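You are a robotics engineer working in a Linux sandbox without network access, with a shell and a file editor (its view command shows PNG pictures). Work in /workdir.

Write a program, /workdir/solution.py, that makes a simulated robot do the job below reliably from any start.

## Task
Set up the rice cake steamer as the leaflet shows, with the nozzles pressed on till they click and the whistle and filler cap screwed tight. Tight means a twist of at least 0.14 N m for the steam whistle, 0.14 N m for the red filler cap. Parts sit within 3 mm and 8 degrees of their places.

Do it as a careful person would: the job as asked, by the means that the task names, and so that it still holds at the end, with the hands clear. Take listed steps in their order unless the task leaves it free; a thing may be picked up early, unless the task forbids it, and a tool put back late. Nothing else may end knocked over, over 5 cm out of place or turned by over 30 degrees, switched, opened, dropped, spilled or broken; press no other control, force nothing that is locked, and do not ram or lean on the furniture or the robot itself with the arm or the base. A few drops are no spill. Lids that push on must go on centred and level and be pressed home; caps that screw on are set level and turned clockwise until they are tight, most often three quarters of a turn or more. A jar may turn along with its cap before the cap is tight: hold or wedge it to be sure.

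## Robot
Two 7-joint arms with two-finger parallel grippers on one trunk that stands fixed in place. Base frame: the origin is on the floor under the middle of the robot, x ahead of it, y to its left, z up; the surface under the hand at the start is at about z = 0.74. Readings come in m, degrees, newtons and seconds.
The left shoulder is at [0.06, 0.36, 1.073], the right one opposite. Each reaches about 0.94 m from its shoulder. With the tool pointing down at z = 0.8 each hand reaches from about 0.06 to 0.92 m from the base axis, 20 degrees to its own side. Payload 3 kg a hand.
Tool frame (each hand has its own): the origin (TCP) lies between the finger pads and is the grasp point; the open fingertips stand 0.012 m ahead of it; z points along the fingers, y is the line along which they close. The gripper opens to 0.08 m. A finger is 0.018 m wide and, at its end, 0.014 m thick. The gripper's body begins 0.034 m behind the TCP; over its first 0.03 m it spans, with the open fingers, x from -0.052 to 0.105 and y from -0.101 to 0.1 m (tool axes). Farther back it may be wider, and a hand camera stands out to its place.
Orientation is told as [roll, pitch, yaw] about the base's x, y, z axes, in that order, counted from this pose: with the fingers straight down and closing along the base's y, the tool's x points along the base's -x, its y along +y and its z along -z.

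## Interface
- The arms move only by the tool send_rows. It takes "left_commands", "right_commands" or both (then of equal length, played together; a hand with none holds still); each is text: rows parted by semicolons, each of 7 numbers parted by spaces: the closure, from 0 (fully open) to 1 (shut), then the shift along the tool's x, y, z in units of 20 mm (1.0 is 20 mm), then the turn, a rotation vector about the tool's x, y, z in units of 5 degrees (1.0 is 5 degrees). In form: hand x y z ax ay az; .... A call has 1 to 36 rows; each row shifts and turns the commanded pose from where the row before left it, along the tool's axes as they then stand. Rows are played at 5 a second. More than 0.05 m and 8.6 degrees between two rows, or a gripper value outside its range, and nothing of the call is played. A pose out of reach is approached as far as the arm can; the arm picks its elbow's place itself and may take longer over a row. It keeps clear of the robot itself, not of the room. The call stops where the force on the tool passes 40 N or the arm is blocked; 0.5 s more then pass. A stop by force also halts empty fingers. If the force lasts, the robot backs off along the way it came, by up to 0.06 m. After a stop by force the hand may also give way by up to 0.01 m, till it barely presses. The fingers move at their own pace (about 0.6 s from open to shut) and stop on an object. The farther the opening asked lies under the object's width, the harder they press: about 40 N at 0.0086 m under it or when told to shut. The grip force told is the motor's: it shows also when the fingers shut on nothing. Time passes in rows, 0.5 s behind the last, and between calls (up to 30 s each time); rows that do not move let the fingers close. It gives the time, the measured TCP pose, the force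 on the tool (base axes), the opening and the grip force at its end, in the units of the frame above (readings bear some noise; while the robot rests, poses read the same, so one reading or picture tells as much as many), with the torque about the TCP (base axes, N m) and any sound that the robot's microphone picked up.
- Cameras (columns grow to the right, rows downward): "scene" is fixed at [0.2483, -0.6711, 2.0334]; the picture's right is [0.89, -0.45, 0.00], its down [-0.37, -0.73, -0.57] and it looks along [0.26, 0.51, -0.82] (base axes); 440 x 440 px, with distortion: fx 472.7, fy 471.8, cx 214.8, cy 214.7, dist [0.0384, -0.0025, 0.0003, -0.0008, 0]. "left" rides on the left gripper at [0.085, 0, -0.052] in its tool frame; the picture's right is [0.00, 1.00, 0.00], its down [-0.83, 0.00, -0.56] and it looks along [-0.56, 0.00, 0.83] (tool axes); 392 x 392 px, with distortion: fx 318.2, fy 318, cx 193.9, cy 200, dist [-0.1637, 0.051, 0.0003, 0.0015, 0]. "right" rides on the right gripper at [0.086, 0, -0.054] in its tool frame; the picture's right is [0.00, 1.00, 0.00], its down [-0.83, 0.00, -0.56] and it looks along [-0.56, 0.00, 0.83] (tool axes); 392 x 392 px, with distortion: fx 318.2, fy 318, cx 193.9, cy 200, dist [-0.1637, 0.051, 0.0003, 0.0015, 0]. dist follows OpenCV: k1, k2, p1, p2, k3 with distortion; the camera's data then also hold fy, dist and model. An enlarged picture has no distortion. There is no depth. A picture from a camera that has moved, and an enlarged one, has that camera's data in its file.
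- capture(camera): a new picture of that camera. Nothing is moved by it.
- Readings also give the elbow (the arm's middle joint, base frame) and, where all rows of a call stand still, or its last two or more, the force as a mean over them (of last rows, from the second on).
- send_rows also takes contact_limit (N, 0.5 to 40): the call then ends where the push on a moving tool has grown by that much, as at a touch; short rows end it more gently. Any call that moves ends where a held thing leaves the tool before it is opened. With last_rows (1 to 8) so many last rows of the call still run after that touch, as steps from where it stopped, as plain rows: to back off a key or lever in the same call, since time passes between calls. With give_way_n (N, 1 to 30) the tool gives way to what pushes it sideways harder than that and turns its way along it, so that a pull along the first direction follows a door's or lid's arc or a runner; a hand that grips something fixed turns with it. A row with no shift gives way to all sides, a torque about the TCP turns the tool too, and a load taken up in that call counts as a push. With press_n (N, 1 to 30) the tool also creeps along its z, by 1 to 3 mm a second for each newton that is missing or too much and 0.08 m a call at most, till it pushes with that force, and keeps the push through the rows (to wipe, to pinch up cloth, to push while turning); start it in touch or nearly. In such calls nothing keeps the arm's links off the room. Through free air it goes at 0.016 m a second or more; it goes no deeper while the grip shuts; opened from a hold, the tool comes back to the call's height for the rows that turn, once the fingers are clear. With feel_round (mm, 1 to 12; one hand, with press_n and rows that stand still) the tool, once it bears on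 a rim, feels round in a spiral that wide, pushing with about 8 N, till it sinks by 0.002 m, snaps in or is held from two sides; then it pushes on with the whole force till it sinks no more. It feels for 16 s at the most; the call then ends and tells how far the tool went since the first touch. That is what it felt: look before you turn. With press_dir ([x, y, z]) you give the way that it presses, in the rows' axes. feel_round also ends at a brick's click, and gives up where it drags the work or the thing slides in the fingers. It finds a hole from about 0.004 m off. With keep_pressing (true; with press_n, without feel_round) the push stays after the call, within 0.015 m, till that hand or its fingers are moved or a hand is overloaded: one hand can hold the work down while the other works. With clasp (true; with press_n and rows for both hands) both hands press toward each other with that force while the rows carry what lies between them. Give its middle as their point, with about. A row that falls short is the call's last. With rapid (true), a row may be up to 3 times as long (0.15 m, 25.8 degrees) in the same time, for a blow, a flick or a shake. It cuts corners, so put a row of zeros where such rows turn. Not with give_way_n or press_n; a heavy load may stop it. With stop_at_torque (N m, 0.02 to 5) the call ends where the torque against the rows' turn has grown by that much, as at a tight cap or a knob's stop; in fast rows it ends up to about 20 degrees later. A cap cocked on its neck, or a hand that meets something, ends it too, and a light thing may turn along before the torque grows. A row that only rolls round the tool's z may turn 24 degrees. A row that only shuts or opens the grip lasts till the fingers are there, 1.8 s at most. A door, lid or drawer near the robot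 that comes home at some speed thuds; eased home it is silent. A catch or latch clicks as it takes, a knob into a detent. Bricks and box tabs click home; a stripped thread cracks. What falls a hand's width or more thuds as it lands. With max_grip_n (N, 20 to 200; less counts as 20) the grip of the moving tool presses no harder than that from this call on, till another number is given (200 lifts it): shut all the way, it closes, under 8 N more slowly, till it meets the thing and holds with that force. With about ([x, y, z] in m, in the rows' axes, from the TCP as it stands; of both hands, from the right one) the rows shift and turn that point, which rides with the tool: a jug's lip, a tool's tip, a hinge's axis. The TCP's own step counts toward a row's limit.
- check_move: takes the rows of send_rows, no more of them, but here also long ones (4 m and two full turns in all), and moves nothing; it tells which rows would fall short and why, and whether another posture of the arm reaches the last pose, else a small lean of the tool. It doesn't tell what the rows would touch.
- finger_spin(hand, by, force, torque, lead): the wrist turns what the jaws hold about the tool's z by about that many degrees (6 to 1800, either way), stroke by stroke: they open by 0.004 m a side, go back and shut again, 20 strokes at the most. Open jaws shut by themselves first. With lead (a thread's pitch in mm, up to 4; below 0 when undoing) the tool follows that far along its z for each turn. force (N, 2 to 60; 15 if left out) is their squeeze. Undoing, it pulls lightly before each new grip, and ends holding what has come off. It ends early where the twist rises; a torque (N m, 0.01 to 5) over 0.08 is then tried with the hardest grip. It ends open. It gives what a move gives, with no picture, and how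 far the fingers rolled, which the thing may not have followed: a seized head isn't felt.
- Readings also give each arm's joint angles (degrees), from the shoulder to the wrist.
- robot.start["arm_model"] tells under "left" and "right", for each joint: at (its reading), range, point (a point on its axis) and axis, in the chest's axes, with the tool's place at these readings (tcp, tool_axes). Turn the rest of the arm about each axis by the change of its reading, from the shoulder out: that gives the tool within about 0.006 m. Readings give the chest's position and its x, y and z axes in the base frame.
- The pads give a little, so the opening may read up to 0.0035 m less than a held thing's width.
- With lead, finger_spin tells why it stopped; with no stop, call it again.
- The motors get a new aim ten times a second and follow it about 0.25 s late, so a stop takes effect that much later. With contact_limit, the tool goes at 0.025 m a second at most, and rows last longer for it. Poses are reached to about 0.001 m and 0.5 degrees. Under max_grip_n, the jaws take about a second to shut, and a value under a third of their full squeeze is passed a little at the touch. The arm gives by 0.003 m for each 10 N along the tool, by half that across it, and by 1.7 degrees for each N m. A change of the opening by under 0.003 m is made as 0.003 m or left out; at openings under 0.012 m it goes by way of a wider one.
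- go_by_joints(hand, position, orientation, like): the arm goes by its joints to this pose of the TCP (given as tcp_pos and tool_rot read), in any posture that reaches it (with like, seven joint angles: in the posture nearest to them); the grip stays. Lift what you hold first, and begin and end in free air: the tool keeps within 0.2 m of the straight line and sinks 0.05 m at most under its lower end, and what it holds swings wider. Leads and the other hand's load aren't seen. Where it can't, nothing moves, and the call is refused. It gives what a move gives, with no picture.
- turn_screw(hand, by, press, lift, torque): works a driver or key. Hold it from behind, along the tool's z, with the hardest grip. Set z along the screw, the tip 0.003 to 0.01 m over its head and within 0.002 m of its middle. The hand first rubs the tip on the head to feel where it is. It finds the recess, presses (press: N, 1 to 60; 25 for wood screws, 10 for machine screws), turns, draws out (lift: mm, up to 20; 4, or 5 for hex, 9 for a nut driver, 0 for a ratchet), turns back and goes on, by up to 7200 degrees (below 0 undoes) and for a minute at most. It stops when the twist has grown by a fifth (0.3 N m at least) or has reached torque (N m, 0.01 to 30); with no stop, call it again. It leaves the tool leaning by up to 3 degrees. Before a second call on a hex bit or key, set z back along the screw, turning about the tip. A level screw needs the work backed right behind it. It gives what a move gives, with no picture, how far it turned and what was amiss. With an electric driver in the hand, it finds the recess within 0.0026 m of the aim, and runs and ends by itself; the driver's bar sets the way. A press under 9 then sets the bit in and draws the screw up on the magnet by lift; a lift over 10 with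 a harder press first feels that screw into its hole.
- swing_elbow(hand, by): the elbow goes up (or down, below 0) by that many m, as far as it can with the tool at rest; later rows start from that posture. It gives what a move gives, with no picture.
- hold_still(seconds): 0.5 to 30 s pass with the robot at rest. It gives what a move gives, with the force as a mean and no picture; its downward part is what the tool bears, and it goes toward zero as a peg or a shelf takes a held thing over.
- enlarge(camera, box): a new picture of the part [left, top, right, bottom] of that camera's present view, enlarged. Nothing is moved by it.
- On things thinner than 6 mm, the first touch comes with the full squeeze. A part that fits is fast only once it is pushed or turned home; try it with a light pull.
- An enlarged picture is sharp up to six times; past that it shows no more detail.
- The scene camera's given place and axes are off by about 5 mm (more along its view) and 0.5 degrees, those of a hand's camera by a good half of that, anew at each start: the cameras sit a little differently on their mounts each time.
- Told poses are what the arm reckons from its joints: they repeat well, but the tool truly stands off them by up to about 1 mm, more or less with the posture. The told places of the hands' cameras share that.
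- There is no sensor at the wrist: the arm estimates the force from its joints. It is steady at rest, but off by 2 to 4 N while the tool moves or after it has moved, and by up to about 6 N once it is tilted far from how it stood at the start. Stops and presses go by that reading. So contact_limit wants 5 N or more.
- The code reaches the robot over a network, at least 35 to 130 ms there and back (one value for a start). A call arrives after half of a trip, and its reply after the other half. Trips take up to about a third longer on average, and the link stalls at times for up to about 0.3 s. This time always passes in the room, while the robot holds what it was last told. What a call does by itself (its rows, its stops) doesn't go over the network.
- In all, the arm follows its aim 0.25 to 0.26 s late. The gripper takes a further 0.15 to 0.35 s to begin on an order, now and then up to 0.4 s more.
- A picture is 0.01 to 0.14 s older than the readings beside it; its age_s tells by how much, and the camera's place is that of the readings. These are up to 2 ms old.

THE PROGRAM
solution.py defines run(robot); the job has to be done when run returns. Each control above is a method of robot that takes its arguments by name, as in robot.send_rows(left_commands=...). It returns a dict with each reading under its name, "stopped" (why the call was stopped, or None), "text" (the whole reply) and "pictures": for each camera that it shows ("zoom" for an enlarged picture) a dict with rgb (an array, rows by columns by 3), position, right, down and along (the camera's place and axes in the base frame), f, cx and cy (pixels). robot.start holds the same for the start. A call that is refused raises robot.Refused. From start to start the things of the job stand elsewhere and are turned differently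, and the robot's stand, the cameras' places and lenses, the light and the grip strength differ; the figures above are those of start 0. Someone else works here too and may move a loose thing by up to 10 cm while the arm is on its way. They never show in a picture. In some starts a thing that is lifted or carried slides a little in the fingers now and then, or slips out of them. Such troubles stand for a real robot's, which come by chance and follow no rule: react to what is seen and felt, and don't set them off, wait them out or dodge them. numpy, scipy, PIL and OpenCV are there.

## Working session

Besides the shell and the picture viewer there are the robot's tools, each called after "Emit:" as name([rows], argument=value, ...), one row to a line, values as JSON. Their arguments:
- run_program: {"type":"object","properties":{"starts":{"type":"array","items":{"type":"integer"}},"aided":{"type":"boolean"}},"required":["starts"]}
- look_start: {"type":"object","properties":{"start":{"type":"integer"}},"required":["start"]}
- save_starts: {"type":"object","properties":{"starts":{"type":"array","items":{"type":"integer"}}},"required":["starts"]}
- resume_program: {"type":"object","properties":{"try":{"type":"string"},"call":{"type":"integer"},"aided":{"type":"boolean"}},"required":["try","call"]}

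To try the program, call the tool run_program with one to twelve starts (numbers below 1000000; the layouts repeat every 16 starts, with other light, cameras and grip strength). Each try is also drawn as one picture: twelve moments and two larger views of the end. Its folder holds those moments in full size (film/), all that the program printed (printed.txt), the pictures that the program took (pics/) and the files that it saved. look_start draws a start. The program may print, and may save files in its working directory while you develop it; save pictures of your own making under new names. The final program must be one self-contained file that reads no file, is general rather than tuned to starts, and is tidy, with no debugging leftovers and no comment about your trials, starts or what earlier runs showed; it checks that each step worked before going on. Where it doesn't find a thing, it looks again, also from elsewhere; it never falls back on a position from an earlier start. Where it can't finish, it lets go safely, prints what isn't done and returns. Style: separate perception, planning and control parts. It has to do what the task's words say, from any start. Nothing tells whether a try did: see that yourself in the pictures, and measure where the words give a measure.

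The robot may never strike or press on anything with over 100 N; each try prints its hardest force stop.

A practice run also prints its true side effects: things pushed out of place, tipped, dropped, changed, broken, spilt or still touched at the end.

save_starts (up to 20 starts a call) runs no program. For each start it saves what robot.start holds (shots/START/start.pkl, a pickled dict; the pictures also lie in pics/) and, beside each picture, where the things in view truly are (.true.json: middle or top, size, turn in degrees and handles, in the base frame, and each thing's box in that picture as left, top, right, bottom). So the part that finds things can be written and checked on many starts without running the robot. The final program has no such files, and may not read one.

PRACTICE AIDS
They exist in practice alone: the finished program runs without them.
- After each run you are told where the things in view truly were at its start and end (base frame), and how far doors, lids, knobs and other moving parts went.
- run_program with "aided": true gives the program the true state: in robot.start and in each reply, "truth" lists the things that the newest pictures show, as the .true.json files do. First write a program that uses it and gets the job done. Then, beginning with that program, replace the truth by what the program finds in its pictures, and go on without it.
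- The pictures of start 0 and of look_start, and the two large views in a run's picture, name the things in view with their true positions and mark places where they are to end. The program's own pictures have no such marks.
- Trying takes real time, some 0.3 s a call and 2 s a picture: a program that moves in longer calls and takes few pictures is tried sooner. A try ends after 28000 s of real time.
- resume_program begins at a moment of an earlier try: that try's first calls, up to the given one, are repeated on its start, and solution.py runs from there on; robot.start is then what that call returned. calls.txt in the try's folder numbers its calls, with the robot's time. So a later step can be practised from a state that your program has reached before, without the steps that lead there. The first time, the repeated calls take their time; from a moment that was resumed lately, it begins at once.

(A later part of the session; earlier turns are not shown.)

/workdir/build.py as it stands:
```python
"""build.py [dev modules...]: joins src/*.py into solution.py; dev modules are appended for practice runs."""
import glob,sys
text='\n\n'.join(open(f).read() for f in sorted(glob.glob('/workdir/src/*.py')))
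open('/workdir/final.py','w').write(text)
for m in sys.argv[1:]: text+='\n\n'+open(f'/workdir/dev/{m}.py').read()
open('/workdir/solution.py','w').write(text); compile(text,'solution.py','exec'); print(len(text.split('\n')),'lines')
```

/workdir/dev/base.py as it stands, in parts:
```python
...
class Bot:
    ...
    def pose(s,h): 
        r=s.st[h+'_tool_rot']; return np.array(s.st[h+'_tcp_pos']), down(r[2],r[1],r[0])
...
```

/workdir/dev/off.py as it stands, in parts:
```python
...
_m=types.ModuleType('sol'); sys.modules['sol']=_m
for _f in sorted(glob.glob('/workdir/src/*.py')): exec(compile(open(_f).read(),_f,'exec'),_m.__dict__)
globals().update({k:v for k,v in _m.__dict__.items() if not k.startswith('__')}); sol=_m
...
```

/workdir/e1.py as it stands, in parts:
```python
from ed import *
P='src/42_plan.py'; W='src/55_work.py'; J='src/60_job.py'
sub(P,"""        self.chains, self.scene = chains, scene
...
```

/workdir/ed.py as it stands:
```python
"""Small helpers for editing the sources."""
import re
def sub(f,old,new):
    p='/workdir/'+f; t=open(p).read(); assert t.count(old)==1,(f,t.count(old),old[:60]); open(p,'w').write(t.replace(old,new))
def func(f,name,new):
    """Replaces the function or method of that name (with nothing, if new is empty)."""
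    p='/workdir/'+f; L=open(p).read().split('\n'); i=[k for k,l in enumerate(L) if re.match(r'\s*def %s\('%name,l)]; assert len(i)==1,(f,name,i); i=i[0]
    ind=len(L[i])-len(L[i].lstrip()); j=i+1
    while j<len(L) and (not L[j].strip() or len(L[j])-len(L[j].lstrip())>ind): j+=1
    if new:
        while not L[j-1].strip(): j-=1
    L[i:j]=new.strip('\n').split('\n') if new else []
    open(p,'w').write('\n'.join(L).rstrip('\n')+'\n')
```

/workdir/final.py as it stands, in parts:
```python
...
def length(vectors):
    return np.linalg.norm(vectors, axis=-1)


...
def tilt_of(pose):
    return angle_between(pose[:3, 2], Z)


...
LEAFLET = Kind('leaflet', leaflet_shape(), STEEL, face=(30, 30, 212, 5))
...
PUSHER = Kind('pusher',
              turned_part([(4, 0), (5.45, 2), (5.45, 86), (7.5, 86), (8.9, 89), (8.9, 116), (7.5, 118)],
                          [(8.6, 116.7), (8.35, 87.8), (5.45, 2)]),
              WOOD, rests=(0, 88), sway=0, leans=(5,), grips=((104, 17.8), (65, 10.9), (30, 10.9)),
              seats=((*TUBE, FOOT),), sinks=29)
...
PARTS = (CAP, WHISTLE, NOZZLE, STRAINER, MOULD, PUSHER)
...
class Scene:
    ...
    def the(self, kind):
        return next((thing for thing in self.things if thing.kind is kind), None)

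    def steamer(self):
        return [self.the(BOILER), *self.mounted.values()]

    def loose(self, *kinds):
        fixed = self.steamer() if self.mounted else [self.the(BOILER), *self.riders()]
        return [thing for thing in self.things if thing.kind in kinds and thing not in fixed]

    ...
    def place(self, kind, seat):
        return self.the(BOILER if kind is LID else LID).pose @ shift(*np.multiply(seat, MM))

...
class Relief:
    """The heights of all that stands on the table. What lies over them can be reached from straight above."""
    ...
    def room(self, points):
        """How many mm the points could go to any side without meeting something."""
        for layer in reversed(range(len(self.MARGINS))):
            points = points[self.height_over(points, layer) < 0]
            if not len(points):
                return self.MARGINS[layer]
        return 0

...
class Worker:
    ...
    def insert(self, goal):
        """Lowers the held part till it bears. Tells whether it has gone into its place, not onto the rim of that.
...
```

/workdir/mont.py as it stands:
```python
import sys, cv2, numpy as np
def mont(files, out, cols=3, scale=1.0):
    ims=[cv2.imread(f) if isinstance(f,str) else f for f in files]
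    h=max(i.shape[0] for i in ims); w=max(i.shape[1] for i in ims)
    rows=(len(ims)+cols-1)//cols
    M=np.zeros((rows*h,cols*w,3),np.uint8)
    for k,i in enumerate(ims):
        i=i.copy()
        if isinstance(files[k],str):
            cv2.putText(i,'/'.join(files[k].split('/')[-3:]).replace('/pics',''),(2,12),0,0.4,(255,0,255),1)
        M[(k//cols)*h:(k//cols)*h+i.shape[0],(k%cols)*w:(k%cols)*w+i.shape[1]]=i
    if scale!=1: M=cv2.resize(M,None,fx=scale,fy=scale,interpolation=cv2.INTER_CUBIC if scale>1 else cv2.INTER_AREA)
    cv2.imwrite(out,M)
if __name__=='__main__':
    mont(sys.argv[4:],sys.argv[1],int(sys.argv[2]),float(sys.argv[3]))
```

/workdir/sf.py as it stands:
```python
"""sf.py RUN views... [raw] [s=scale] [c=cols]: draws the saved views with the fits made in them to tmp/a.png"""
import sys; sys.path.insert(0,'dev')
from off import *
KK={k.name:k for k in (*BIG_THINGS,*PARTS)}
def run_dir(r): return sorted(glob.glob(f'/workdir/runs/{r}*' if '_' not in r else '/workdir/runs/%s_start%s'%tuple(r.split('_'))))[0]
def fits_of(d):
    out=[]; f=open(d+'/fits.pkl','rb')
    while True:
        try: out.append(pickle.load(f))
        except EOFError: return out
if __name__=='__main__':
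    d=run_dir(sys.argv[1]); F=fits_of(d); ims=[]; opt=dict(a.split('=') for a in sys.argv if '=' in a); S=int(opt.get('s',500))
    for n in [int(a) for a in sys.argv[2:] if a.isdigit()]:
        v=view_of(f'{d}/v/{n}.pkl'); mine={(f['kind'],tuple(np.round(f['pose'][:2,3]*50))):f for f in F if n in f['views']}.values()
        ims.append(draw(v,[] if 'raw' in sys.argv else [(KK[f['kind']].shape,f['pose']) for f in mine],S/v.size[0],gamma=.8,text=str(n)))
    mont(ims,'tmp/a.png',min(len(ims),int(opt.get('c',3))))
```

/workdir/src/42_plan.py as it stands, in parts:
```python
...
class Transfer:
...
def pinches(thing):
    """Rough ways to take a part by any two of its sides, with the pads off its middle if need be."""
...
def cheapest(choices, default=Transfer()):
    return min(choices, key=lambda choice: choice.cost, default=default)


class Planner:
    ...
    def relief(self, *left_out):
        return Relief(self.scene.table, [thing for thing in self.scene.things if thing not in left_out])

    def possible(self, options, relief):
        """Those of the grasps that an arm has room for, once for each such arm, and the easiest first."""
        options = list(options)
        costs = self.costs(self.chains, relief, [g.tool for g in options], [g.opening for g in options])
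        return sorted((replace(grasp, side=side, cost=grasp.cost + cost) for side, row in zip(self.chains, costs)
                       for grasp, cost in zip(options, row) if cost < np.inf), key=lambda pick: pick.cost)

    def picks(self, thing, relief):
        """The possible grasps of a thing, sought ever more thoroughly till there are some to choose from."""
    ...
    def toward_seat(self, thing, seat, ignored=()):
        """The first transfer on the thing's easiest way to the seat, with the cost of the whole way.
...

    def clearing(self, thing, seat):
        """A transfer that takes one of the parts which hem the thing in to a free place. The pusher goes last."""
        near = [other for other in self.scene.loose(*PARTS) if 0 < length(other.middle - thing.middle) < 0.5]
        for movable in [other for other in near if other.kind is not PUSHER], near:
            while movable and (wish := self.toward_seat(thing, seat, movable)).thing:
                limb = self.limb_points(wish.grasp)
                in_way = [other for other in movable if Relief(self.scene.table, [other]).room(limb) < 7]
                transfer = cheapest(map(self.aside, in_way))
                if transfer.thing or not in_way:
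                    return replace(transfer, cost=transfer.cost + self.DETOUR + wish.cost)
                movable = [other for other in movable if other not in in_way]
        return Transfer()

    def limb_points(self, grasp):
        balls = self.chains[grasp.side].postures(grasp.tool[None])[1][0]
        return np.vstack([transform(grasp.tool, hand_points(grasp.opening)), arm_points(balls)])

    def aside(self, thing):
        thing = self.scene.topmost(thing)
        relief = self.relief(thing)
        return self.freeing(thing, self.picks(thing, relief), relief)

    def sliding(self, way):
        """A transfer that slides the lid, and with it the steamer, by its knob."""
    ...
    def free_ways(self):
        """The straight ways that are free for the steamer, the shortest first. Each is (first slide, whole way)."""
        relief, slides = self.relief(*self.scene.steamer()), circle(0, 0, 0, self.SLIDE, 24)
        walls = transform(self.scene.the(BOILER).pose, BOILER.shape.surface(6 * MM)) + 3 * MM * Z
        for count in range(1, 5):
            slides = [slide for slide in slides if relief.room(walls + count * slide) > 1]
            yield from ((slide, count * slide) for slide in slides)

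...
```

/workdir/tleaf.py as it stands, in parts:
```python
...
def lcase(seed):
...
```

```bash
cd /workdir && export OMP_NUM_THREADS=1 OPENBLAS_NUM_THREADS=1; grep -E "^(PLAN|INSERT|TROUBLE)|locate_held|seated" runs/049_start111/log.txt | cut -c1-150; timeout 500 python3 tplan.py 16 17 18 19 20 21 22 23 24 25 26 27 28 29 30 31 | cut -c1-230
```

```text
PLAN pusher [481.1 33.2 835.8] t88 set down right lean0 op20 c3.5/20.5
    locate_held pusher [4] s0.82 n102 [-0.0 0.1 0.0](0.0 -0.5 -0.2)
    locate_held pusher [5] s0.82 n104 [0.2 -0.1 0.1](-0.0 -0.2 0.2)
PLAN pusher [483.5 -136.9 747.8] t88 mount left lean16 op27 c2.9/10.2
    locate_held pusher [9] s0.83 n92 [1.3 0.2 -0.8](-0.1 0.2 -0.2)
    locate_held pusher [10] s0.79 n92 [-0.1 0.0 0.0](0.0 0.0 0.0)
INSERT pusher True [-0.2 -0.1 1.7](0.0 0.1 -0.0) lean71
    seated check_seat True pusher [11] s0.94 n64 [0.1 0.3 2.1](1.1 -0.2 0.0)
    seated review True mould [13] s1.00 n308 [-0.4 -0.5 -0.2](0.0 -0.2 -0.0)
    seated review True mould [14] s1.00 n266 [-0.3 -0.0 -0.2](0.1 -0.1 -0.0)
    seated review True mould [15] s1.00 n267 [-0.7 0.0 -0.4](0.1 0.1 0.0)
    seated review True mould [16] s0.99 n309 [-0.9 0.6 -0.8](0.0 0.1 0.0)
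    seated review True pusher [17] s0.93 n121 [0.2 0.4 -0.3](-0.3 0.7 -0.0)
16 15s 
17 37s whis>t10 r l16/70 rm7 7.4/26.6 | stra>t0 r l0/0 rm12 1.6/9.0 | stra>t0 r l20/20 rm12 4.2/13.2
18 25s stra l l25/25 rm4 6.9/10.4
19 17s whis l l30/66 rm12 10.9/24.2
20 18s fill r l16/16 rm12 3.9/7.4 UNREACH2/17
21 30s whis>t96 l l20/20 rm7 8.4/28.0 | whis r l54/42 rm12 6.1/11.3
22 15s 
23 44s moul>t0 r l0/0 rm12 1.7/19.3 | whis r l40/56 rm12 7.0/13.2 | stra r l5/5 rm2 8.3/10.1
24 27s whis>t10 r l40/46 rm7 13.8/27.3
25 15s whis>t96 r l0/0 rm12 3.8/21.3
26 25s moul>t0 r l0/0 rm12 1.6/30.3 | whis>t96 r l25/25 rm12 4.4/25.0
27 25s stra>t0 r l0/0 rm12 1.6/3.5 | whis>t96 l l0/0 rm12 5.6/24.3
28 63s moul>t0 r l0/0 rm12 1.6/25.9 | stra>t0 r l31/30 rm2 15.1/41.9 | fill r l31/30 rm12 9.8/19.7 | whis>t96 r l0/0 rm7 9.2/27.6 | moul>t0 r l0/0 rm12 1.5/30.0 | stra>t10 r l45/35 rm2 11.9/24.2
29 27s 
30 56s fill>t0 r l28/28 rm12 7.9/78.5 | SLIDE | moul>t0 l l0/0 rm12 2.1/38.2 | whis>t96 l l10/6 rm4 12.8/31.6
31 25s moul>t0 r l0/0 rm12 1.7/15.5 | whis>t96 r l15/15 rm7 7.4/26.5 | whis l l54/42 rm12 6.0/11.0
```

```bash
cd /workdir && export OMP_NUM_THREADS=1 OPENBLAS_NUM_THREADS=1; cat t13.py | head -30; mkdir -p tmp/old/dev && sed 's#/workdir/src/#/workdir/tmp/src043/#' dev/off.py > tmp/old/dev/off.py && cp t13.py tplan.py mont.py tmp/old/ && cd tmp/old && ln -sfn /workdir/shots shots && ln -sfn /workdir/data data && ln -sfn /workdir/runs runs && timeout 500 python3 tplan.py 17 23 28 30 | cut -c1-230
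```

```text
from sf import *
def scene_of(s):
    st=pickle.load(open(f'data/{s}/start.pkl','rb')); chains={h:Chain(st,h) for h in('left','right')}
    sc=Scene(); sc.table,things=pickle.load(open(f'data/{s}/found.pkl','rb')); sc.things=[Thing(KK[n],p) for n,p in things]
    for t in sc.things: sc.glimpse(t,t.pose)
    return chains,sc
if __name__=='__main__':
  for s,k in ((18,STRAINER),(21,STRAINER),(23,STRAINER),(28,STRAINER),(28,CAP),(31,CAP),(30,WHISTLE),(26,WHISTLE),(26,NOZZLE)):
    chains,sc=scene_of(s); sc.the(LID).pose=sc.place(LID,LID.seats[0])
    for t in sc.loose(k):
        others=[o for o in sc.things if o is not t]; r=Relief(sc.table,others); G=list(grasps(t))
        def ok(r):
            out={}
            for h,c in chains.items():
                for o in {g.opening for g in G}:
                    A=[g for g in G if g.opening==o]
                    for g,x in zip(A,pose_costs(c,r,[g.tool for g in A],o)):
                        if x<99: l=round(np.degrees(np.arcsin(g.tool[2,0]))); out[l]=max(out.get(l,0),r.room(transform(g.tool,hand_points(o))))
            return dict(sorted(out.items()))
        a=ok(r)
        if a.get(0,0)<3 or k is WHISTLE:
            print(s,k.name,t.middle,'t%.0f'%tilt_of(t.pose),a,'| empty',list(ok(Relief(sc.table,[]))))
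            for o in others:
                if length(o.middle-t.middle)<o.kind.shape.radius+.1:
                    b=ok(Relief(sc.table,[x for x in others if x is not o]))
                    if b!=a: print('     w/o',o.kind.name,b)
17 36s whis>t10 r l16/70 rm7 7.4/26.6 | stra>t0 r l0/0 rm12 1.6/9.0 | stra>t0 r l20/20 rm12 4.2/13.2
23 42s moul>t0 r l0/0 rm12 1.7/19.3 | whis r l40/56 rm12 7.0/13.2 | stra r l5/5 rm2 8.3/10.1
28 57s moul>t0 r l0/0 rm12 1.6/25.9 | stra>t0 r l31/30 rm2 15.1/41.9 | fill r l31/30 rm12 9.8/19.7 | whis>t96 r l0/0 rm7 9.2/27.6 | moul>t0 r l0/0 rm12 1.5/30.0 | stra>t10 r l45/35 rm2 11.9/24.2Traceback (most recent call last):
  File "/workdir/tmp/old/tplan.py", line 37, in <module>
    dry(s,chains,sc)
    ~~~^^^^^^^^^^^^^
  File "/workdir/tmp/old/tplan.py", line 9, in dry
    p=pl.next_transfer(sc.loose(k),seat)
  File "/workdir/tmp/src043/42_plan.py", line 323, in next_transfer
    return best if best.thing else self.sliding(things[0])
                                   ~~~~~~~~~~~~^^^^^^^^^^^
  File "/workdir/tmp/src043/42_plan.py", line 303, in sliding
    and length(transform(move, boiler.middle) - scene.first_seen[BOILER]) < 1.4 * self.SLIDE]
                                                ~~~~~~~~~~~~~~~~^^^^^^^^
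KeyError: Kind(name='boiler', shape=<sol.Shape object at 0x7efcad5e7a10>, tint=((-0.22, -0.3, 0), (0.2, 0.3, 1)), face=(0, 132, 67, 85), rests=(0,), bore=(), sway=10, leans=(), grips=(), grip_axis=(0, 0), seats=(), sinks=0, enters=6, fixing='set', travel=0, pitch=0)
```

```bash
cd /workdir && for d in runs/0{39,40,41,42}_start{110,126,94}; do [ -f $d/log.txt ] && { echo $d; grep -E "^(PLAN|TROUBLE)" $d/log.txt | head -9 | cut -c1-120; }; done; cat runs/043_start126/printed.txt
```

```text
runs/040_start110
PLAN lid [766.0 427.3 760.4] t0 mount left lean0 op32 c1.6/3.0
PLAN pusher [675.6 -238.8 802.9] t0 set down right lean38 op27 c4.6/26.0
PLAN filler cap [935.2 -294.8 747.1] t0 mount right lean35 op43 c5.4/10.6
TROUBLE do the filler cap does not go into its place
PLAN filler cap [347.6 199.7 747.1] t0 mount right lean0 op43 c1.4/4.7
PLAN lid [601.5 155.7 837.6] t0 slide right lean0 op32 c1.5/3.0
PLAN whistle [793.6 171.8 750.4] t96 set down left lean10 op48 c8.6/27.2
PLAN whistle [419.4 -156.6 750.3] t97 mount left lean26 op24 c4.2/11.5
PLAN nozzle [635.6 385.7 749.3] t0 mount left lean0 op36 c1.5/3.6
runs/041_start110
PLAN pusher [675.6 -239.2 802.9] t0 set down right lean38 op27 c4.6/25.9
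PLAN filler cap [935.5 -295.2 747.1] t0 mount right lean35 op43 c5.5/10.6
Trouble with the whistle: the lid is not where it was.
Trouble with the nozzle: the left arm did not get through (stopped in row 11 (left hand): the held thing left the tool; the commanded pose is now the measured one).
Trouble with the mould: the left arm did not get through (stopped in row 5 (left hand): the held thing left the tool; the commanded pose is now the measured one).
The steamer is set up.
```

```bash
cd /workdir && export OMP_NUM_THREADS=1 OPENBLAS_NUM_THREADS=1; cat > tmp/e.py <<'E'
import sys; sys.path.insert(0,'/workdir')
from ed import *
sub('src/42_plan.py',"""            while movable and (wish := self.toward_seat(thing, seat, movable)).thing:
""","""            while movable and (wish := self.toward_seat(thing, seat, movable)).thing and wish.ending != 'pluck':
""")
E
python3 tmp/e.py; timeout 280 python3 tplan.py 30 28 | cut -c1-260; cat tleaf.py
```

```text
30 69s push>t88 r l38/50 rm12 4.6/25.9 | SLIDE | moul>t0 l l0/0 rm12 2.1/37.3 | whis>t96 l l10/6 rm4 12.8/30.7
28 63s moul>t0 r l0/0 rm12 1.6/25.9 | stra>t0 r l31/30 rm2 15.1/41.9 | fill r l31/30 rm12 9.8/19.7 | whis>t96 r l0/0 rm7 9.2/27.6 | moul>t0 r l0/0 rm12 1.5/30.0 | stra>t10 r l45/35 rm2 11.9/24.2
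"""tleaf.py reps: planner dry runs for parts that have rolled against the leaflet's foot"""
from tdrop import *
LC=[(k,r) for k in PARTS for r in k.rests if r]
def lcase(seed):
    rng=np.random.default_rng(seed); kind,tilt=LC[seed%100]
    s=int(rng.integers(16,32)); chains,sc=scene_of(s); pl=Planner(chains,sc); step=(kind,kind.seats[-1])
    for k,seat in STEPS[:STEPS.index(step)]:
        t=sc.loose(k)[0]; t.pose=sc.place(k,seat)@turn(Z,180*rng.integers(2)); sc.mount(t,seat,True)
    t=sc.loose(kind)[0]; Lf=sc.the(LEAFLET).pose; put=[o for o in sc.things if o is not t and o.kind is not LEAFLET]
    for _ in range(300):
        p=shift(0,rng.uniform(-.2,.2),0)@turn(Z,rng.uniform(0,360))@resting(kind.shape,tilt); S=transform(p,kind.shape.surface(.001))
        over=(S[:,0]-np.abs(S[:,2]-.005)/np.tan(np.radians(60))).max()
        t.pose=Lf@shift(-over-rng.uniform(0,.003))@p; P=transform(t.pose,kind.shape.surface(.003))+.0005*Z
        if all(o.kind.shape.distance(transform(inverse(o.pose),P)).min()>0 for o in put): return s,pl,sc,t,step[1]
if __name__=='__main__':
  for rep in map(int,sys.argv[1:]):
    for seed in ([rep] if rep>=100 else rep*100+np.arange(len(LC))):
        k,r=LC[seed%100]; s,pl,sc,t,seat=lcase(seed); m=t.middle; t0=time.process_time()
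        ok,out=attempt(pl,sc,t,seat); print('OK ' if ok else 'BAD',seed,k.name,r,np.int32(m[:2]*1e3),'%.0fs'%(time.process_time()-t0),' | '.join(out),flush=True)
```

```bash
cd /workdir && export OMP_NUM_THREADS=1 OPENBLAS_NUM_THREADS=1; grep -n "wish := " src/42_plan.py; awk 'length>120' src/*.py; timeout 560 python3 tleaf.py 1 2 3 4 5 6 7 8 9 2>&1 | head -0; echo skip
```

```text
303:            while movable and (wish := self.toward_seat(thing, seat, movable)).thing and wish.ending != 'pluck':
skip
```

```bash
cd /workdir && export OMP_NUM_THREADS=1 OPENBLAS_NUM_THREADS=1; timeout 560 python3 tleaf.py 1 2 2>&1 | cut -c1-200
```

```text
OK  100 filler cap 90 [805  65] 9s fill>t90 l l5 w14 6.2 | fill>t30 l l26 w34 3.6 | fill l l0 w34 1.5
OK  101 filler cap 180 [837 -75] 12s fill>t180 r l15 w34 5.1 | fill>t98 r l26 w34 4.6 | fill>t30 r l26 w34 3.6 | fill r l0 w34 1.4
OK  102 whistle 96.5 [835 211] 2s whis>t0 l l30 w15 12.9 | whis r l0 w15 1.5
OK  103 nozzle 120 [829 293] 8s nozz pluck l l10 w38 4.5 | nozz>t45 l l16 w27 3.8 | nozz l l0 w27 1.9
OK  104 nozzle 180 [838  15] 16s nozz>t120 l l35 w42 8.9 | nozz r l46 w27 7.9
OK  105 strainer 41 [857 133] 1s stra l l20 w26 6.7
OK  106 strainer 90 [840  80] 8s stra pluck l l10 w18 11.1 | stra r l38 w26 4.6
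OK  107 strainer 180 [894  90] 48s SLIDE | SLIDE | SLIDE | stra pluck l l28 w26 12.7 | stra>t98 r l26 w26 4.6 | stra r l38 w26 4.8 | BACK | BACK
OK  108 mould 90 [813  30] 1s moul>t0 r l16 w38 3.2 | moul r l0 w38 2.8
OK  109 pusher 88 [786 164] 5s push>t88 l l5 w18 5.4 | push l l26 w18 3.7
OK  200 filler cap 90 [838 120] 6s fill>t90 l l5 w34 7.3 | fill>t30 r l26 w34 4.2 | fill r l0 w34 1.6
OK  201 filler cap 180 [841  -4] 11s fill>t98 l l23 w34 10.5 | fill>t30 r l0 w34 1.4 | fill r l0 w34 1.4
OK  202 whistle 96.5 [793 194] 3s whis>t10 l l15 w15 14.6 | whis l l0 w15 1.7
OK  203 nozzle 120 [814 141] 8s nozz pluck l l4 w38 9.0 | nozz>t45 r l46 w27 6.5 | nozz r l0 w27 1.5
OK  204 nozzle 180 [ 851 -129] 15s nozz>t120 r l40 w42 7.1 | nozz r l46 w27 7.9
BAD 205 strainer 41 [836 135] 8s NONE
OK  206 strainer 90 [827 289] 9s stra pluck l l4 w23 5.8 | stra r l46 w26 5.4
OK  207 strainer 180 [887 261] 20s SLIDE | stra>t180 l l15 w26 10.4 | stra>t98 r l46 w26 6.3 | stra l l16 w26 3.0
OK  208 mould 90 [860  28] 7s moul>t90 l l20 w72 8.4 | moul>t0 r l54 w38 6.0 | moul r l0 w38 1.6
OK  209 pusher 88 [825 -91] 5s push l l30 w18 4.5
```

```bash
cd /workdir && export OMP_NUM_THREADS=1 OPENBLAS_NUM_THREADS=1; cp src/42_plan.py tmp/plan_keep.py; sed -i "s/ and wish.ending != 'pluck':/:/" src/42_plan.py; timeout 200 python3 tleaf.py 205 | cut -c1-200; cp tmp/plan_keep.py src/42_plan.py
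cat > tmp/t205.py <<'E'
import sys; sys.path.insert(0,'/workdir')
from tleaf import *
s,pl,sc,t,seat=lcase(205); print(s,t.middle,tilt_of(t.pose),t.pose[:3,2],sc.the(LEAFLET).pose[:2,[0,3]].T)
print([(o.kind.name,round(float(length(o.middle-t.middle)),3)) for o in sc.things if length(o.middle-t.middle)<.25])
for name,out in (('all',[t]),('no steamer',[t,*sc.steamer()]),('only leaflet',[o for o in sc.things if o.kind is not LEAFLET])):
    r=pl.relief(*out); print(name,len(pl.picks(t,r)),len(pl.possible(pinches(t),r)))
print(len(list(pl.free_ways())))
E
python3 tmp/t205.py
```

```text
OK  205 strainer 41 [836 135] 9s moul>t0 l l0 w38 1.6 | stra pluck l l4 w27 6.6 | stra l l38 w26 4.6
24 [0.836 0.136 0.75 ] 41.0 [0.523 0.397 0.755] [[0.998 0.057]
 [0.849 0.151]]
[('leaflet', 0.182), ('lid', 0.222), ('boiler', 0.206), ('mould', 0.052), ('nozzle', 0.249), ('strainer', 0.0), ('filler cap', 0.224), ('whistle', 0.202)]
all 0 0
no steamer 0 0
only leaflet 0 331
61
```

```bash
cd /workdir && export OMP_NUM_THREADS=1 OPENBLAS_NUM_THREADS=1; cat > tmp/e.py <<'E'
import sys; sys.path.insert(0,'/workdir')
from ed import *
func('src/42_plan.py','clearing','''
    def clearing(self, thing, seat):
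        """A transfer that takes one of the parts which hem the thing in to a free place.

        The pusher is left in its rack, unless the thing could then at best be had in a rough pinch.
        """
        near = [other for other in self.scene.loose(*PARTS) if 0 < length(other.middle - thing.middle) < 0.5]
        transfer, wish = self.clearing_among(thing, seat, [other for other in near if other.kind is not PUSHER])
        if wish.thing and wish.ending != 'pluck':
            return transfer
        return cheapest([transfer, self.clearing_among(thing, seat, near)[0]])

    def clearing_among(self, thing, seat, movable):
        """A transfer that takes one of the movable parts out of the way, and the thing's own that it makes way for."""
        while movable and (wish := self.toward_seat(thing, seat, movable)).thing:
            limb = self.limb_points(wish.grasp)
            in_way = [other for other in movable if Relief(self.scene.table, [other]).room(limb) < 7]
            transfer = cheapest(map(self.aside, in_way))
            if transfer.thing or not in_way:
                return replace(transfer, cost=transfer.cost + self.DETOUR + wish.cost), wish
            movable = [other for other in movable if other not in in_way]
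        return Transfer(), Transfer()
''')
E
python3 tmp/e.py; awk 'length>120' src/*.py; timeout 200 python3 tleaf.py 205 107 | cut -c1-200;  timeout 280 python3 tplan.py 30 28 26 | cut -c1-260
```

```text
OK  205 strainer 41 [836 135] 15s moul>t0 l l0 w38 1.6 | stra pluck l l4 w27 6.6 | stra l l38 w26 4.6
OK  107 strainer 180 [894  90] 46s SLIDE | SLIDE | SLIDE | stra pluck l l28 w26 12.7 | stra>t98 r l26 w26 4.6 | stra r l38 w26 4.8 | BACK | BACK
30 62s push>t88 r l38/50 rm12 4.6/25.9 | SLIDE | moul>t0 l l0/0 rm12 2.1/37.3 | whis>t96 l l10/6 rm4 12.8/30.7
28 55s moul>t0 r l0/0 rm12 1.6/25.9 | stra>t0 r l31/30 rm2 15.1/41.9 | fill r l31/30 rm12 9.8/19.7 | whis>t96 r l0/0 rm7 9.2/27.6 | moul>t0 r l0/0 rm12 1.5/30.0 | stra>t10 r l45/35 rm2 11.9/24.2
26 23s moul>t0 r l0/0 rm12 1.6/30.3 | whis>t96 r l25/25 rm12 4.4/25.0
```

```bash
cd /workdir && export OMP_NUM_THREADS=1 OPENBLAS_NUM_THREADS=1; timeout 500 python3 tdrop.py 3 2>&1 | cut -c1-170; python3 build.py; (python3 -m pyflakes solution.py 2>&1 || true) | head; grep -nE "open\(|pickle|truth|/workdir|import os" solution.py; cp solution.py tmp/clean_050.py; mkdir -p tmp/src050; cp src/*.py tmp/src050/
```

```text
OK  300 filler cap 0 table [-121 -105] 0s fill l l26 w34 3.7
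OK  301 filler cap 0 lid [-71 -17] 0s fill r l0 w34 3.4
OK  302 filler cap 90 table [148  81] 11s fill>t90 r l20 w14 8.2 | fill>t30 r l0 w34 1.5 | fill l l0 w34 1.5
OK  303 filler cap 90 lid [-19  35] 10s fill>t30 l l10 w34 6.5 | fill l l0 w34 1.5
OK  304 filler cap 180 table [-191   37] 10s fill>t90 l l30 w34 4.9 | fill>t30 r l26 w34 3.7 | fill l l0 w34 2.8
OK  305 filler cap 180 lid [-46   6] 6s fill>t90 l l38 w34 6.4 | fill>t30 l l16 w34 2.8 | fill l l0 w34 1.4
OK  306 whistle 0 table [-168  115] 0s whis r l0 w15 1.6
OK  307 whistle 0 lid [ 91 -10] 0s whis r l0 w15 1.4
OK  308 whistle 96.5 table [-167    0] 2s whis l l30 w15 4.0
OK  309 whistle 96.5 lid [118 -34] 6s whis l l25 w15 8.1
OK  310 nozzle 0 table [ 211 -135] 0s nozz l l0 w27 1.5
OK  311 nozzle 0 lid [-62   3] 0s nozz l l0 w27 2.1
OK  312 nozzle 120 table [ -51 -142] 9s nozz pluck r l4 w36 4.1 | nozz r l46 w27 7.3
OK  313 nozzle 120 lid [ 44 -55] 2s nozz>t45 r l26 w42 10.9 | nozz r l16 w27 4.1
OK  314 nozzle 180 table [177  74] 27s moul>t0 r l0 w38 1.5 | nozz>t120 r l20 w42 10.8 | nozz>t45 l l16 w27 3.9 | nozz l l0 w27 1.5
OK  315 nozzle 180 lid [ 59 -12] 8s nozz>t120 l l10 w42 7.6 | nozz>t45 r l46 w27 6.5 | nozz r l0 w27 1.5
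OK  316 strainer 0 table [-54 124] 0s stra r l16 w26 2.8
OK  317 strainer 0 lid [-61  -9] 2s stra l l0 w26 4.7
OK  318 strainer 41 table [-224    3] 0s stra l l0 w26 1.4
OK  319 strainer 41 lid [-30  39] 5s stra pluck l l2 w25 1.6 | stra r l38 w26 4.6
OK  320 strainer 90 table [49 99] 5s stra>t90 r l30 w17 10.0 | stra r l26 w26 3.8
OK  321 strainer 90 lid [ 65 -10] 5s stra>t90 l l10 w17 12.6 | stra l l46 w26 5.3
OK  322 strainer 180 table [150  52] 13s stra pluck l l44 w26 14.3 | stra>t98 l l46 w26 6.3 | stra l l16 w26 3.7
OK  323 strainer 180 lid [  0 -52] 6s stra>t90 r l30 w26 11.2 | stra r l46 w26 5.9
OK  324 mould 0 table [229 154] 0s moul l l0 w38 2.2
OK  325 mould 0 lid [115  35] 0s moul l l0 w38 1.4
OK  326 mould 90 table [ 238 -159] 2s moul>t0 r l16 w38 3.0 | moul r l0 w38 2.1
OK  327 mould 90 lid [-29  55] 6s moul>t90 l l40 w38 9.1 | moul>t0 r l16 w38 2.9 | moul l l0 w38 1.4
OK  328 pusher 88 table [124 -83] 4s push>t88 r l25 w11 12.8 | push l l46 w18 5.4
2362 lines
python3.13: No module named pyflakes
```

Emit:
run_program(starts=[130,131,132,133,134,135,136,137])

```text
start 130: the program ran to its end; ended at 955 s after 630 calls; force stops 0; side effects: none; picture: runs/050_start130/film.png
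truly, at the start (base frame, m): steamer boiler middle [0.585, 0.187, 0.782], turned 92.0 degrees; steamer lid middle [0.699, 0.574, 0.76], turned 149.0 degrees; cake strainer middle [0.839, -0.309, 0.748], turned -36.0 degrees; bamboo mould middle [0.75, 0.043, 0.776], turned -86.0 degrees; cake strainer middle [0.565, -0.228, 0.748], turned -171.0 degrees; bamboo mould middle [0.715, -0.309, 0.776], turned -92.0 degrees; cake strainer middle [0.73, 0.099, 0.748], turned 30.0 degrees; bamboo mould middle [0.397, 0.044, 0.776], turned 115.0 degrees; cake strainer middle [0.488, -0.07, 0.748], turned 27.0 degrees; bamboo mould middle [0.915, -0.277, 0.776], turned -28.0 degrees; cake pusher middle [0.608, -0.23, 0.803], turned -83.0 degrees; steam nozzle middle [0.718, 0.295, 0.749], turned 27.0 degrees; steam nozzle middle [0.497, 0.387, 0.749], turned 84.0 degrees; steam whistle middle [0.66, -0.145, 0.75], turned -47.0 degrees; red filler cap middle [0.71, -0.031, 0.747], turned -165.0 degrees; strainer block middle [0.595, -0.131, 0.752], turned -83.0 degrees
truly, at the end (base frame, m): steamer boiler middle [0.585, 0.187, 0.782], turned 92.0 degrees; steamer lid middle [0.586, 0.187, 0.837], turned 92.0 degrees; bamboo mould middle [0.619, 0.158, 0.868], turned 123.0 degrees; bamboo mould middle [0.621, 0.098, 0.868], turned 17.0 degrees; cake strainer middle [0.617, 0.218, 0.848], turned 84.0 degrees; bamboo mould middle [0.617, 0.218, 0.868], turned -139.0 degrees; bamboo mould middle [0.615, 0.278, 0.868], turned 34.0 degrees; cake pusher middle [0.546, 0.293, 0.887], turned 122.0 degrees; steam nozzle middle [0.621, 0.098, 0.838], turned 124.0 degrees; steam nozzle middle [0.617, 0.218, 0.837], turned 42.0 degrees; steam nozzle middle [0.615, 0.278, 0.838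], turned 15.0 degrees; steam nozzle middle [0.619, 0.158, 0.837], turned -117.0 degrees; steam whistle middle [0.55, 0.241, 0.858], turned -177.0 degrees; red filler cap middle [0.556, 0.096, 0.835], turned 136.0 degrees
The steamer is set up.

start 131: the program ran to its end; ended at 943 s after 640 calls; force stops 0; side effects: none; picture: runs/050_start131/film.png
truly, at the start (base frame, m): steamer boiler middle [0.55, 0.242, 0.782], turned 31.0 degrees; steamer lid middle [0.724, 0.599, 0.76], turned 86.0 degrees; cake strainer middle [0.52, -0.096, 0.748], turned -62.0 degrees; cake strainer middle [0.618, -0.105, 0.748], turned -72.0 degrees; bamboo mould middle [0.463, -0.032, 0.776], turned -175.0 degrees; cake strainer middle [0.786, -0.25, 0.748], turned 77.0 degrees; bamboo mould middle [0.564, -0.212, 0.776], turned 109.0 degrees; cake strainer middle [0.508, 0.072, 0.748], turned -117.0 degrees; bamboo mould middle [0.717, -0.341, 0.776], turned -26.0 degrees; cake pusher middle [0.67, -0.215, 0.803], turned -90.0 degrees; steam nozzle middle [0.583, 0.449, 0.749], turned 164.0 degrees; steam nozzle middle [0.464, 0.56, 0.749], turned -134.0 degrees; steam nozzle middle [0.505, 0.457, 0.749], turned 23.0 degrees; steam nozzle middle [0.549, 0.534, 0.749], turned 74.0 degrees; steam whistle middle [0.817, 0.094, 0.75], turned 97.0 degrees; red filler cap middle [0.786, -0.024, 0.747], turned 79.0 degrees
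truly, at the end (base frame, m): steamer boiler middle [0.551, 0.242, 0.782], turned 31.0 degrees; steamer lid middle [0.551, 0.242, 0.837], turned -149.0 degrees; bamboo mould middle [0.612, 0.317, 0.868], turned -59.0 degrees; bamboo mould middle [0.457, 0.223, 0.868], turned 156.0 degrees; cake pusher middle [0.478, 0.155, 0.887], turned -43.0 degrees; steam nozzle middle [0.611, 0.317, 0.837], turned -90.0 degrees; steam nozzle middle [0.457, 0.223, 0.837], turned -148.0 degrees; steam nozzle middle [0.508, 0.254, 0.837], turned 88.0 degrees; steam nozzle middle [0.56, 0.285, 0.837], turned 44.0 degrees; steam whistle middle [0.521, 0.185, 0.858], turned 59.0 degrees; red filler cap middle [0.645, 0.261, 0.835], turned -84.0 degrees
The steamer is set up.

start 132: the program ran to its end; ended at 1009 s after 622 calls; force stops 0; side effects: none; picture: runs/050_start132/film.png
truly, at the start (base frame, m): steamer boiler middle [0.519, -0.042, 0.782], turned 158.0 degrees; steamer lid middle [0.845, 0.401, 0.76], turned -65.0 degrees; cake strainer middle [0.628, -0.512, 0.748], turned -72.0 degrees; bamboo mould middle [0.753, -0.116, 0.776], turned -172.0 degrees; cake strainer middle [0.731, -0.424, 0.748], turned -89.0 degrees; bamboo mould middle [0.554, -0.41, 0.776], turned -59.0 degrees; cake strainer middle [0.853, -0.298, 0.748], turned -95.0 degrees; bamboo mould middle [0.762, -0.479, 0.776], turned -153.0 degrees; cake strainer middle [0.746, -0.202, 0.748], turned 6.0 degrees; bamboo mould middle [0.531, -0.274, 0.776], turned -80.0 degrees; cake pusher middle [0.654, -0.408, 0.803], turned -94.0 degrees; steam nozzle middle [0.797, 0.023, 0.749], turned -29.0 degrees; steam nozzle middle [0.67, 0.226, 0.749], turned -175.0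 degrees; steam nozzle middle [0.591, 0.421, 0.749], turned -9.0 degrees; steam nozzle middle [0.41, 0.291, 0.749], turned 46.0 degrees; steam whistle middle [0.465, -0.192, 0.75], turned -177.0 degrees
truly, at the end (base frame, m): steamer boiler middle [0.519, -0.043, 0.782], turned 158.0 degrees; steamer lid middle [0.52, -0.044, 0.837], turned -22.0 degrees; bamboo mould middle [0.481, -0.063, 0.868], turned 41.0 degrees; bamboo mould middle [0.536, -0.085, 0.868], turned 120.0 degrees; cake strainer middle [0.593, -0.108, 0.848], turned -162.0 degrees; cake strainer middle [0.48, -0.064, 0.848], turned 75.0 degrees; bamboo mould middle [0.592, -0.107, 0.868], turned 41.0 degrees; cake pusher middle [0.634, -0.051, 0.887], turned -95.0 degrees; steam nozzle middle [0.592, -0.107, 0.837], turned -36.0 degrees; steam nozzle middle [0.425, -0.041, 0.837], turned -91.0 degrees; steam nozzle middle [0.48, -0.063, 0.837], turned -74.0 degrees; steam nozzle middle [0.536, -0.085, 0.837], turned -141.0 degrees; steam whistle middle [0.584, -0.033, 0.858], turned 69.0 degrees
The steamer is set up.

start 133: the program ran to its end; ended at 1033 s after 715 calls; force stops 0; side effects: none; picture: runs/050_start133/film.png
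truly, at the start (base frame, m): steamer boiler middle [0.608, 0.193, 0.782], turned -77.0 degrees; steamer lid middle [0.721, 0.623, 0.76], turned 108.0 degrees; cake strainer middle [0.732, -0.146, 0.748], turned -102.0 degrees; bamboo mould middle [0.804, -0.17, 0.776], turned -165.0 degrees; cake strainer middle [0.48, 0.104, 0.748], turned 89.0 degrees; bamboo mould middle [0.4, -0.048, 0.776], turned 171.0 degrees; cake strainer middle [0.745, 0.107, 0.748], turned 118.0 degrees; bamboo mould middle [0.605, -0.074, 0.776], turned -177.0 degrees; cake strainer middle [0.629, -0.243, 0.748], turned 33.0 degrees; bamboo mould middle [0.595, -0.018, 0.776], turned -177.0 degrees; cake pusher middle [0.67, -0.215, 0.803], turned -90.0 degrees; steam nozzle middle [0.707, 0.409, 0.749], turned 28.0 degrees; steam nozzle middle [0.425, 0.179, 0.749], turned -116.0 degrees; steam nozzle middle [0.564, 0.617, 0.749], turned -116.0 degrees; steam nozzle middle [0.543, 0.44, 0.749], turned -30.0 degrees; steam whistle middle [0.745, 0.181, 0.75], turned 169.0 degrees
truly, at the end (base frame, m): steamer boiler middle [0.608, 0.193, 0.782], turned -77.0 degrees; steamer lid middle [0.609, 0.192, 0.837], turned 103.0 degrees; bamboo mould middle [0.619, 0.288, 0.868], turned -107.0 degrees; cake strainer middle [0.661, 0.113, 0.848], turned -123.0 degrees; bamboo mould middle [0.634, 0.229, 0.868], turned 155.0 degrees; bamboo mould middle [0.647, 0.171, 0.868], turned -150.0 degrees; bamboo mould middle [0.661, 0.111, 0.868], turned -119.0 degrees; cake pusher middle [0.549, 0.288, 0.887], turned -164.0 degrees; steam nozzle middle [0.661, 0.112, 0.837], turned -20.0 degrees; steam nozzle middle [0.619, 0.287, 0.837], turned -75.0 degrees; steam nozzle middle [0.633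, 0.229, 0.837], turned 88.0 degrees; steam whistle middle [0.563, 0.238, 0.858], turned 47.0 degrees; red filler cap middle [0.598, 0.097, 0.835], turned -155.0 degrees
Trouble with the strainer: the right arm did not get through (stopped in row 17 (right hand): the arm was blocked; the commanded pose is now the measured one).
The steamer is set up.

start 134: the program ran to its end; ended at 1083 s after 724 calls; force stops 0; side effects: none; picture: runs/050_start134/film.png
truly, at the start (base frame, m): steamer boiler middle [0.497, 0.022, 0.782], turned -2.0 degrees; steamer lid middle [0.763, 0.305, 0.76], turned -88.0 degrees; cake strainer middle [0.763, -0.184, 0.749], turned -143.0 degrees; bamboo mould middle [0.529, -0.188, 0.776], turned -25.0 degrees; cake strainer middle [0.536, -0.334, 0.748], turned 163.0 degrees; bamboo mould middle [0.576, -0.269, 0.776], turned -172.0 degrees; cake strainer middle [0.534, -0.387, 0.748], turned 80.0 degrees; bamboo mould middle [0.541, -0.116, 0.776], turned -167.0 degrees; cake strainer middle [0.718, -0.412, 0.748], turned 174.0 degrees; bamboo mould middle [0.53, -0.473, 0.776], turned 17.0 degrees; cake pusher middle [0.67, -0.365, 0.803], turned -90.0 degrees; steam nozzle middle [0.765, 0.089, 0.749], turned 7.0 degrees; steam nozzle middle [0.606, 0.239, 0.749], turned -16.0 degrees; steam nozzle middle [0.453, 0.214, 0.749], turned 3.0 degrees; steam nozzle middle [0.58, 0.497, 0.749], turned -63.0 degrees; steam whistle middle [0.787, -0.244, 0.75], turned 161.0 degrees
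truly, at the end (base frame, m): steamer boiler middle [0.497, 0.022, 0.782], turned -2.0 degrees; steamer lid middle [0.497, 0.023, 0.837], turned 178.0 degrees; cake strainer middle [0.408, 0.058, 0.848], turned -156.0 degrees; bamboo mould middle [0.469, 0.056, 0.868], turned -73.0 degrees; bamboo mould middle [0.529, 0.054, 0.868], turned 171.0 degrees; bamboo mould middle [0.588, 0.051, 0.868], turned -64.0 degrees; bamboo mould middle [0.408, 0.059, 0.868], turned -29.0 degrees; cake pusher middle [0.388, -0.009, 0.887], turned -47.0 degrees; steam nozzle middle [0.409, 0.058, 0.837], turned -135.0 degrees; steam nozzle middle [0.589, 0.051, 0.837], turned -33.0 degrees; steam nozzle middle [0.529, 0.053, 0.838], turned -45.0 degrees; steam nozzle middle [0.469, 0.056, 0.837], turned -108.0 degrees; steam whistle middle [0.441, -0.009, 0.858], turned -61.0 degrees; red filler cap middle [0.586, -0.014, 0.835], turned 149.0 degrees
Trouble with the strainer: the strainer is not where it was.
The steamer is set up.

start 135: the program ran to its end; ended at 1095 s after 676 calls; force stops 0; side effects: none; picture: runs/050_start135/film.png
truly, at the start (base frame, m): steamer boiler middle [0.637, 0.097, 0.782], turned -87.0 degrees; steamer lid middle [0.816, 0.493, 0.76], turned -164.0 degrees; cake strainer middle [0.802, 0.09, 0.748], turned 72.0 degrees; bamboo mould middle [0.742, -0.127, 0.776], turned 166.0 degrees; cake strainer middle [0.476, -0.284, 0.748], turned 153.0 degrees; bamboo mould middle [0.399, 0.009, 0.776], turned 178.0 degrees; cake strainer middle [0.75, -0.058, 0.748], turned 129.0 degrees; bamboo mould middle [0.473, -0.033, 0.776], turned 96.0 degrees; cake strainer middle [0.622, -0.414, 0.748], turned 67.0 degrees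; bamboo mould middle [0.553, -0.347, 0.776], turned 87.0 degrees; cake pusher middle [0.673, -0.351, 0.803], turned -89.0 degrees; steam nozzle middle [0.519, 0.154, 0.749], turned -78.0 degrees; steam nozzle middle [0.51, 0.606, 0.749], turned 103.0 degrees; steam nozzle middle [0.511, 0.342, 0.749], turned 54.0 degrees; steam nozzle middle [0.689, 0.305, 0.749], turned -94.0 degrees; steam whistle middle [0.498, 0.081, 0.75], turned 120.0 degrees
truly, at the end (base frame, m): steamer boiler middle [0.637, 0.096, 0.782], turned -87.0 degrees; steamer lid middle [0.638, 0.096, 0.837], turned -87.0 degrees; cake strainer middle [0.611, 0.004, 0.848], turned 120.0 degrees; bamboo mould middle [0.608, 0.064, 0.868], turned -27.0 degrees; bamboo mould middle [0.604, 0.124, 0.868], turned 63.0 degrees; bamboo mould middle [0.602, 0.184, 0.868], turned -127.0 degrees; cake pusher middle [0.679, -0.01, 0.887], turned 123.0 degrees; steam nozzle middle [0.611, 0.004, 0.837], turned 13.0 degrees; steam nozzle middle [0.608, 0.064, 0.837], turned -64.0 degrees; steam nozzle middle [0.601, 0.184, 0.838], turned -4.0 degrees; steam whistle middle [0.675, 0.043, 0.858], turned -83.0 degrees; red filler cap middle [0.666, 0.188, 0.835], turned -174.0 degrees
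The steamer is set up.

start 136: the program ran to its end; ended at 1085 s after 740 calls; force stops 0; side effects: none; picture: runs/050_start136/film.png
truly, at the start (base frame, m): steamer boiler middle [0.634, 0.158, 0.782], turned -88.0 degrees; steamer lid middle [0.683, 0.53, 0.76], turned -91.0 degrees; cake strainer middle [0.711, -0.273, 0.748], turned -47.0 degrees; bamboo mould middle [0.539, -0.037, 0.776], turned -29.0 degrees; cake strainer middle [0.858, -0.097, 0.748], turned -141.0 degrees; bamboo mould middle [0.795, 0.155, 0.776], turned -23.0 degrees; cake strainer middle [0.639, -0.313, 0.748], turned 159.0 degrees; bamboo mould middle [0.528, -0.182, 0.776], turned -164.0 degrees; cake strainer middle [0.807, -0.108, 0.748], turned 27.0 degrees; bamboo mould middle [0.434, -0.234, 0.776], turned -78.0 degrees; cake pusher middle [0.663, -0.243, 0.803], turned -93.0 degrees; steam nozzle middle [0.507, 0.062, 0.749], turned -100.0 degrees; steam nozzle middle [0.548, 0.391, 0.749], turned 127.0 degrees; steam nozzle middle [0.518, 0.135, 0.749], turned 69.0 degrees; steam nozzle middle [0.404, 0.216, 0.749], turned 82.0 degrees; steam whistle middle [0.765, -0.107, 0.75], turned 72.0 degrees
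truly, at the end (base frame, m): steamer boiler middle [0.634, 0.159, 0.782], turned -88.0 degrees; steamer lid middle [0.634, 0.159, 0.837], turned -88.0 degrees; bamboo mould middle [0.6, 0.247, 0.868], turned 37.0 degrees; cake strainer middle [0.606, 0.068, 0.848], turned -93.0 degrees; bamboo mould middle [0.603, 0.128, 0.868], turned 73.0 degrees; bamboo mould middle [0.601, 0.188, 0.868], turned -147.0 degrees; cake strainer middle [0.601, 0.188, 0.848], turned 58.0 degrees; cake pusher middle [0.675, 0.052, 0.887], turned 32.0 degrees; steam nozzle middle [0.599, 0.248, 0.837], turned -110.0 degrees; steam nozzle middle [0.601, 0.188, 0.837], turned 79.0 degrees; steam whistle middle [0.67, 0.105, 0.858], turned 116.0 degrees; red filler cap middle [0.664, 0.25, 0.835], turned -62.0 degrees
Trouble with the nozzle: the right arm did not get through (stopped in row 5 (right hand): the held thing left the tool; the commanded pose is now the measured one).
The steamer is set up.

start 137: the program ran to its end; ended at 955 s after 646 calls; force stops 0; side effects: none; picture: runs/050_start137/film.png
truly, at the start (base frame, m): steamer boiler middle [0.556, 0.111, 0.782], turned -175.0 degrees; steamer lid middle [0.738, 0.423, 0.76], turned 76.0 degrees; cake strainer middle [0.587, -0.452, 0.748], turned 12.0 degrees; bamboo mould middle [0.519, -0.339, 0.776], turned 168.0 degrees; cake strainer middle [0.602, -0.166, 0.748], turned -77.0 degrees; bamboo mould middle [0.844, -0.397, 0.776], turned -7.0 degrees; cake strainer middle [0.771, -0.244, 0.748], turned -40.0 degrees; bamboo mould middle [0.339, -0.121, 0.776], turned 39.0 degrees; cake strainer middle [0.683, -0.426, 0.748], turned -165.0 degrees; bamboo mould middle [0.817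, -0.314, 0.776], turned -108.0 degrees; cake pusher middle [0.665, -0.36, 0.803], turned -101.0 degrees; steam nozzle middle [0.589, 0.346, 0.749], turned 135.0 degrees; steam nozzle middle [0.509, 0.236, 0.749], turned -124.0 degrees; steam nozzle middle [0.432, 0.44, 0.749], turned -51.0 degrees; steam nozzle middle [0.515, 0.341, 0.749], turned 5.0 degrees; steam whistle middle [0.482, -0.06, 0.75], turned 48.0 degrees
truly, at the end (base frame, m): steamer boiler middle [0.556, 0.111, 0.782], turned -175.0 degrees; steamer lid middle [0.556, 0.111, 0.837], turned -175.0 degrees; bamboo mould middle [0.523, 0.139, 0.868], turned -36.0 degrees; bamboo mould middle [0.464, 0.135, 0.868], turned -60.0 degrees; bamboo mould middle [0.643, 0.15, 0.868], turned 134.0 degrees; cake strainer middle [0.464, 0.135, 0.848], turned 125.0 degrees; bamboo mould middle [0.584, 0.145, 0.868], turned -85.0 degrees; cake pusher middle [0.451, 0.065, 0.887], turned -101.0 degrees; steam nozzle middle [0.642, 0.151, 0.838], turned 155.0 degrees; steam nozzle middle [0.463, 0.135, 0.838], turned -45.0 degrees; steam nozzle middle [0.583, 0.145, 0.837], turned 112.0 degrees; steam whistle middle [0.504, 0.072, 0.858], turned -28.0 degrees; red filler cap middle [0.648, 0.086, 0.835], turned 37.0 degrees
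The steamer is set up.
```

```bash
cd /workdir; cat quad.py; ls runs/050_start133; ls runs/050_start133/film; ls runs/050_start133/pics | tail -22 | tr '\n' ' '; grep -n -i "blocked" runs/050_start133/calls.txt | cut -c1-300; sed -n 1,3p runs/050_start133/calls.txt | cut -c1-200
```

```text
"""quad.py RUN n n ... [s=] [c=] [one]: the 4 tiles starting at picture n of an untraced run, as one picture each"""
import sys,glob,re,cv2,numpy as np
opt=dict(a.split('=') for a in sys.argv if '=' in a); S=int(opt.get('s',500)); C=int(opt.get('c',3))
d=glob.glob('/workdir/runs/%s_start%s'%tuple(sys.argv[1].split('_')))[0]
ns=sorted(int(re.findall(r'(\d+)_zoom',f)[0]) for f in glob.glob(d+'/pics/*_zoom.png'))
rd=lambda n:cv2.imread(d+'/pics/%03d_zoom.png'%n)
ims=[]
for a in sys.argv[2:]:
    if not a.rstrip('o').isdigit(): continue
    i=ns.index(int(a.rstrip('o')))
    if a.endswith('o'): im=rd(ns[i])
    else:
        t=[cv2.resize(rd(n),(400,400)) for n in ns[i:i+4]]; im=np.hstack([np.vstack(t[:2]),np.vstack(t[2:])])
    im=cv2.resize(im,(S,S),interpolation=cv2.INTER_AREA); cv2.putText(im,a,(4,16),0,.6,(255,255,255),1); ims.append(im)
C=min(C,len(ims)); ims+=[np.zeros_like(ims[0])]*(-len(ims)%C)
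cv2.imwrite('/workdir/tmp/a.png',np.vstack([np.hstack(ims[i:i+C]) for i in range(0,len(ims),C)]))
calls.txt
film
film.png
pics
printed.txt
solution.py
00_0s.png
01_25s.png
02_65s.png
03_98s.png
04_124s.png
05_158s.png
06_297s.png
07_437s.png
08_538s.png
09_666s.png
10_910s.png
11_1033s.png
737_zoom.json 737_zoom.png 744_zoom.json 744_zoom.png 752_zoom.json 752_zoom.png 753_zoom.json 753_zoom.png 754_zoom.json 754_zoom.png 755_zoom.json 755_zoom.png 756_zoom.json 756_zoom.png 757_zoom.json 757_zoom.png 758_zoom.json 758_zoom.png 759_zoom.json 759_zoom.png 760_zoom.json 760_zoom.png 1 2.8 s send_rows
2 4.1 s go_by_joints
3 4.9 s send_rows
```

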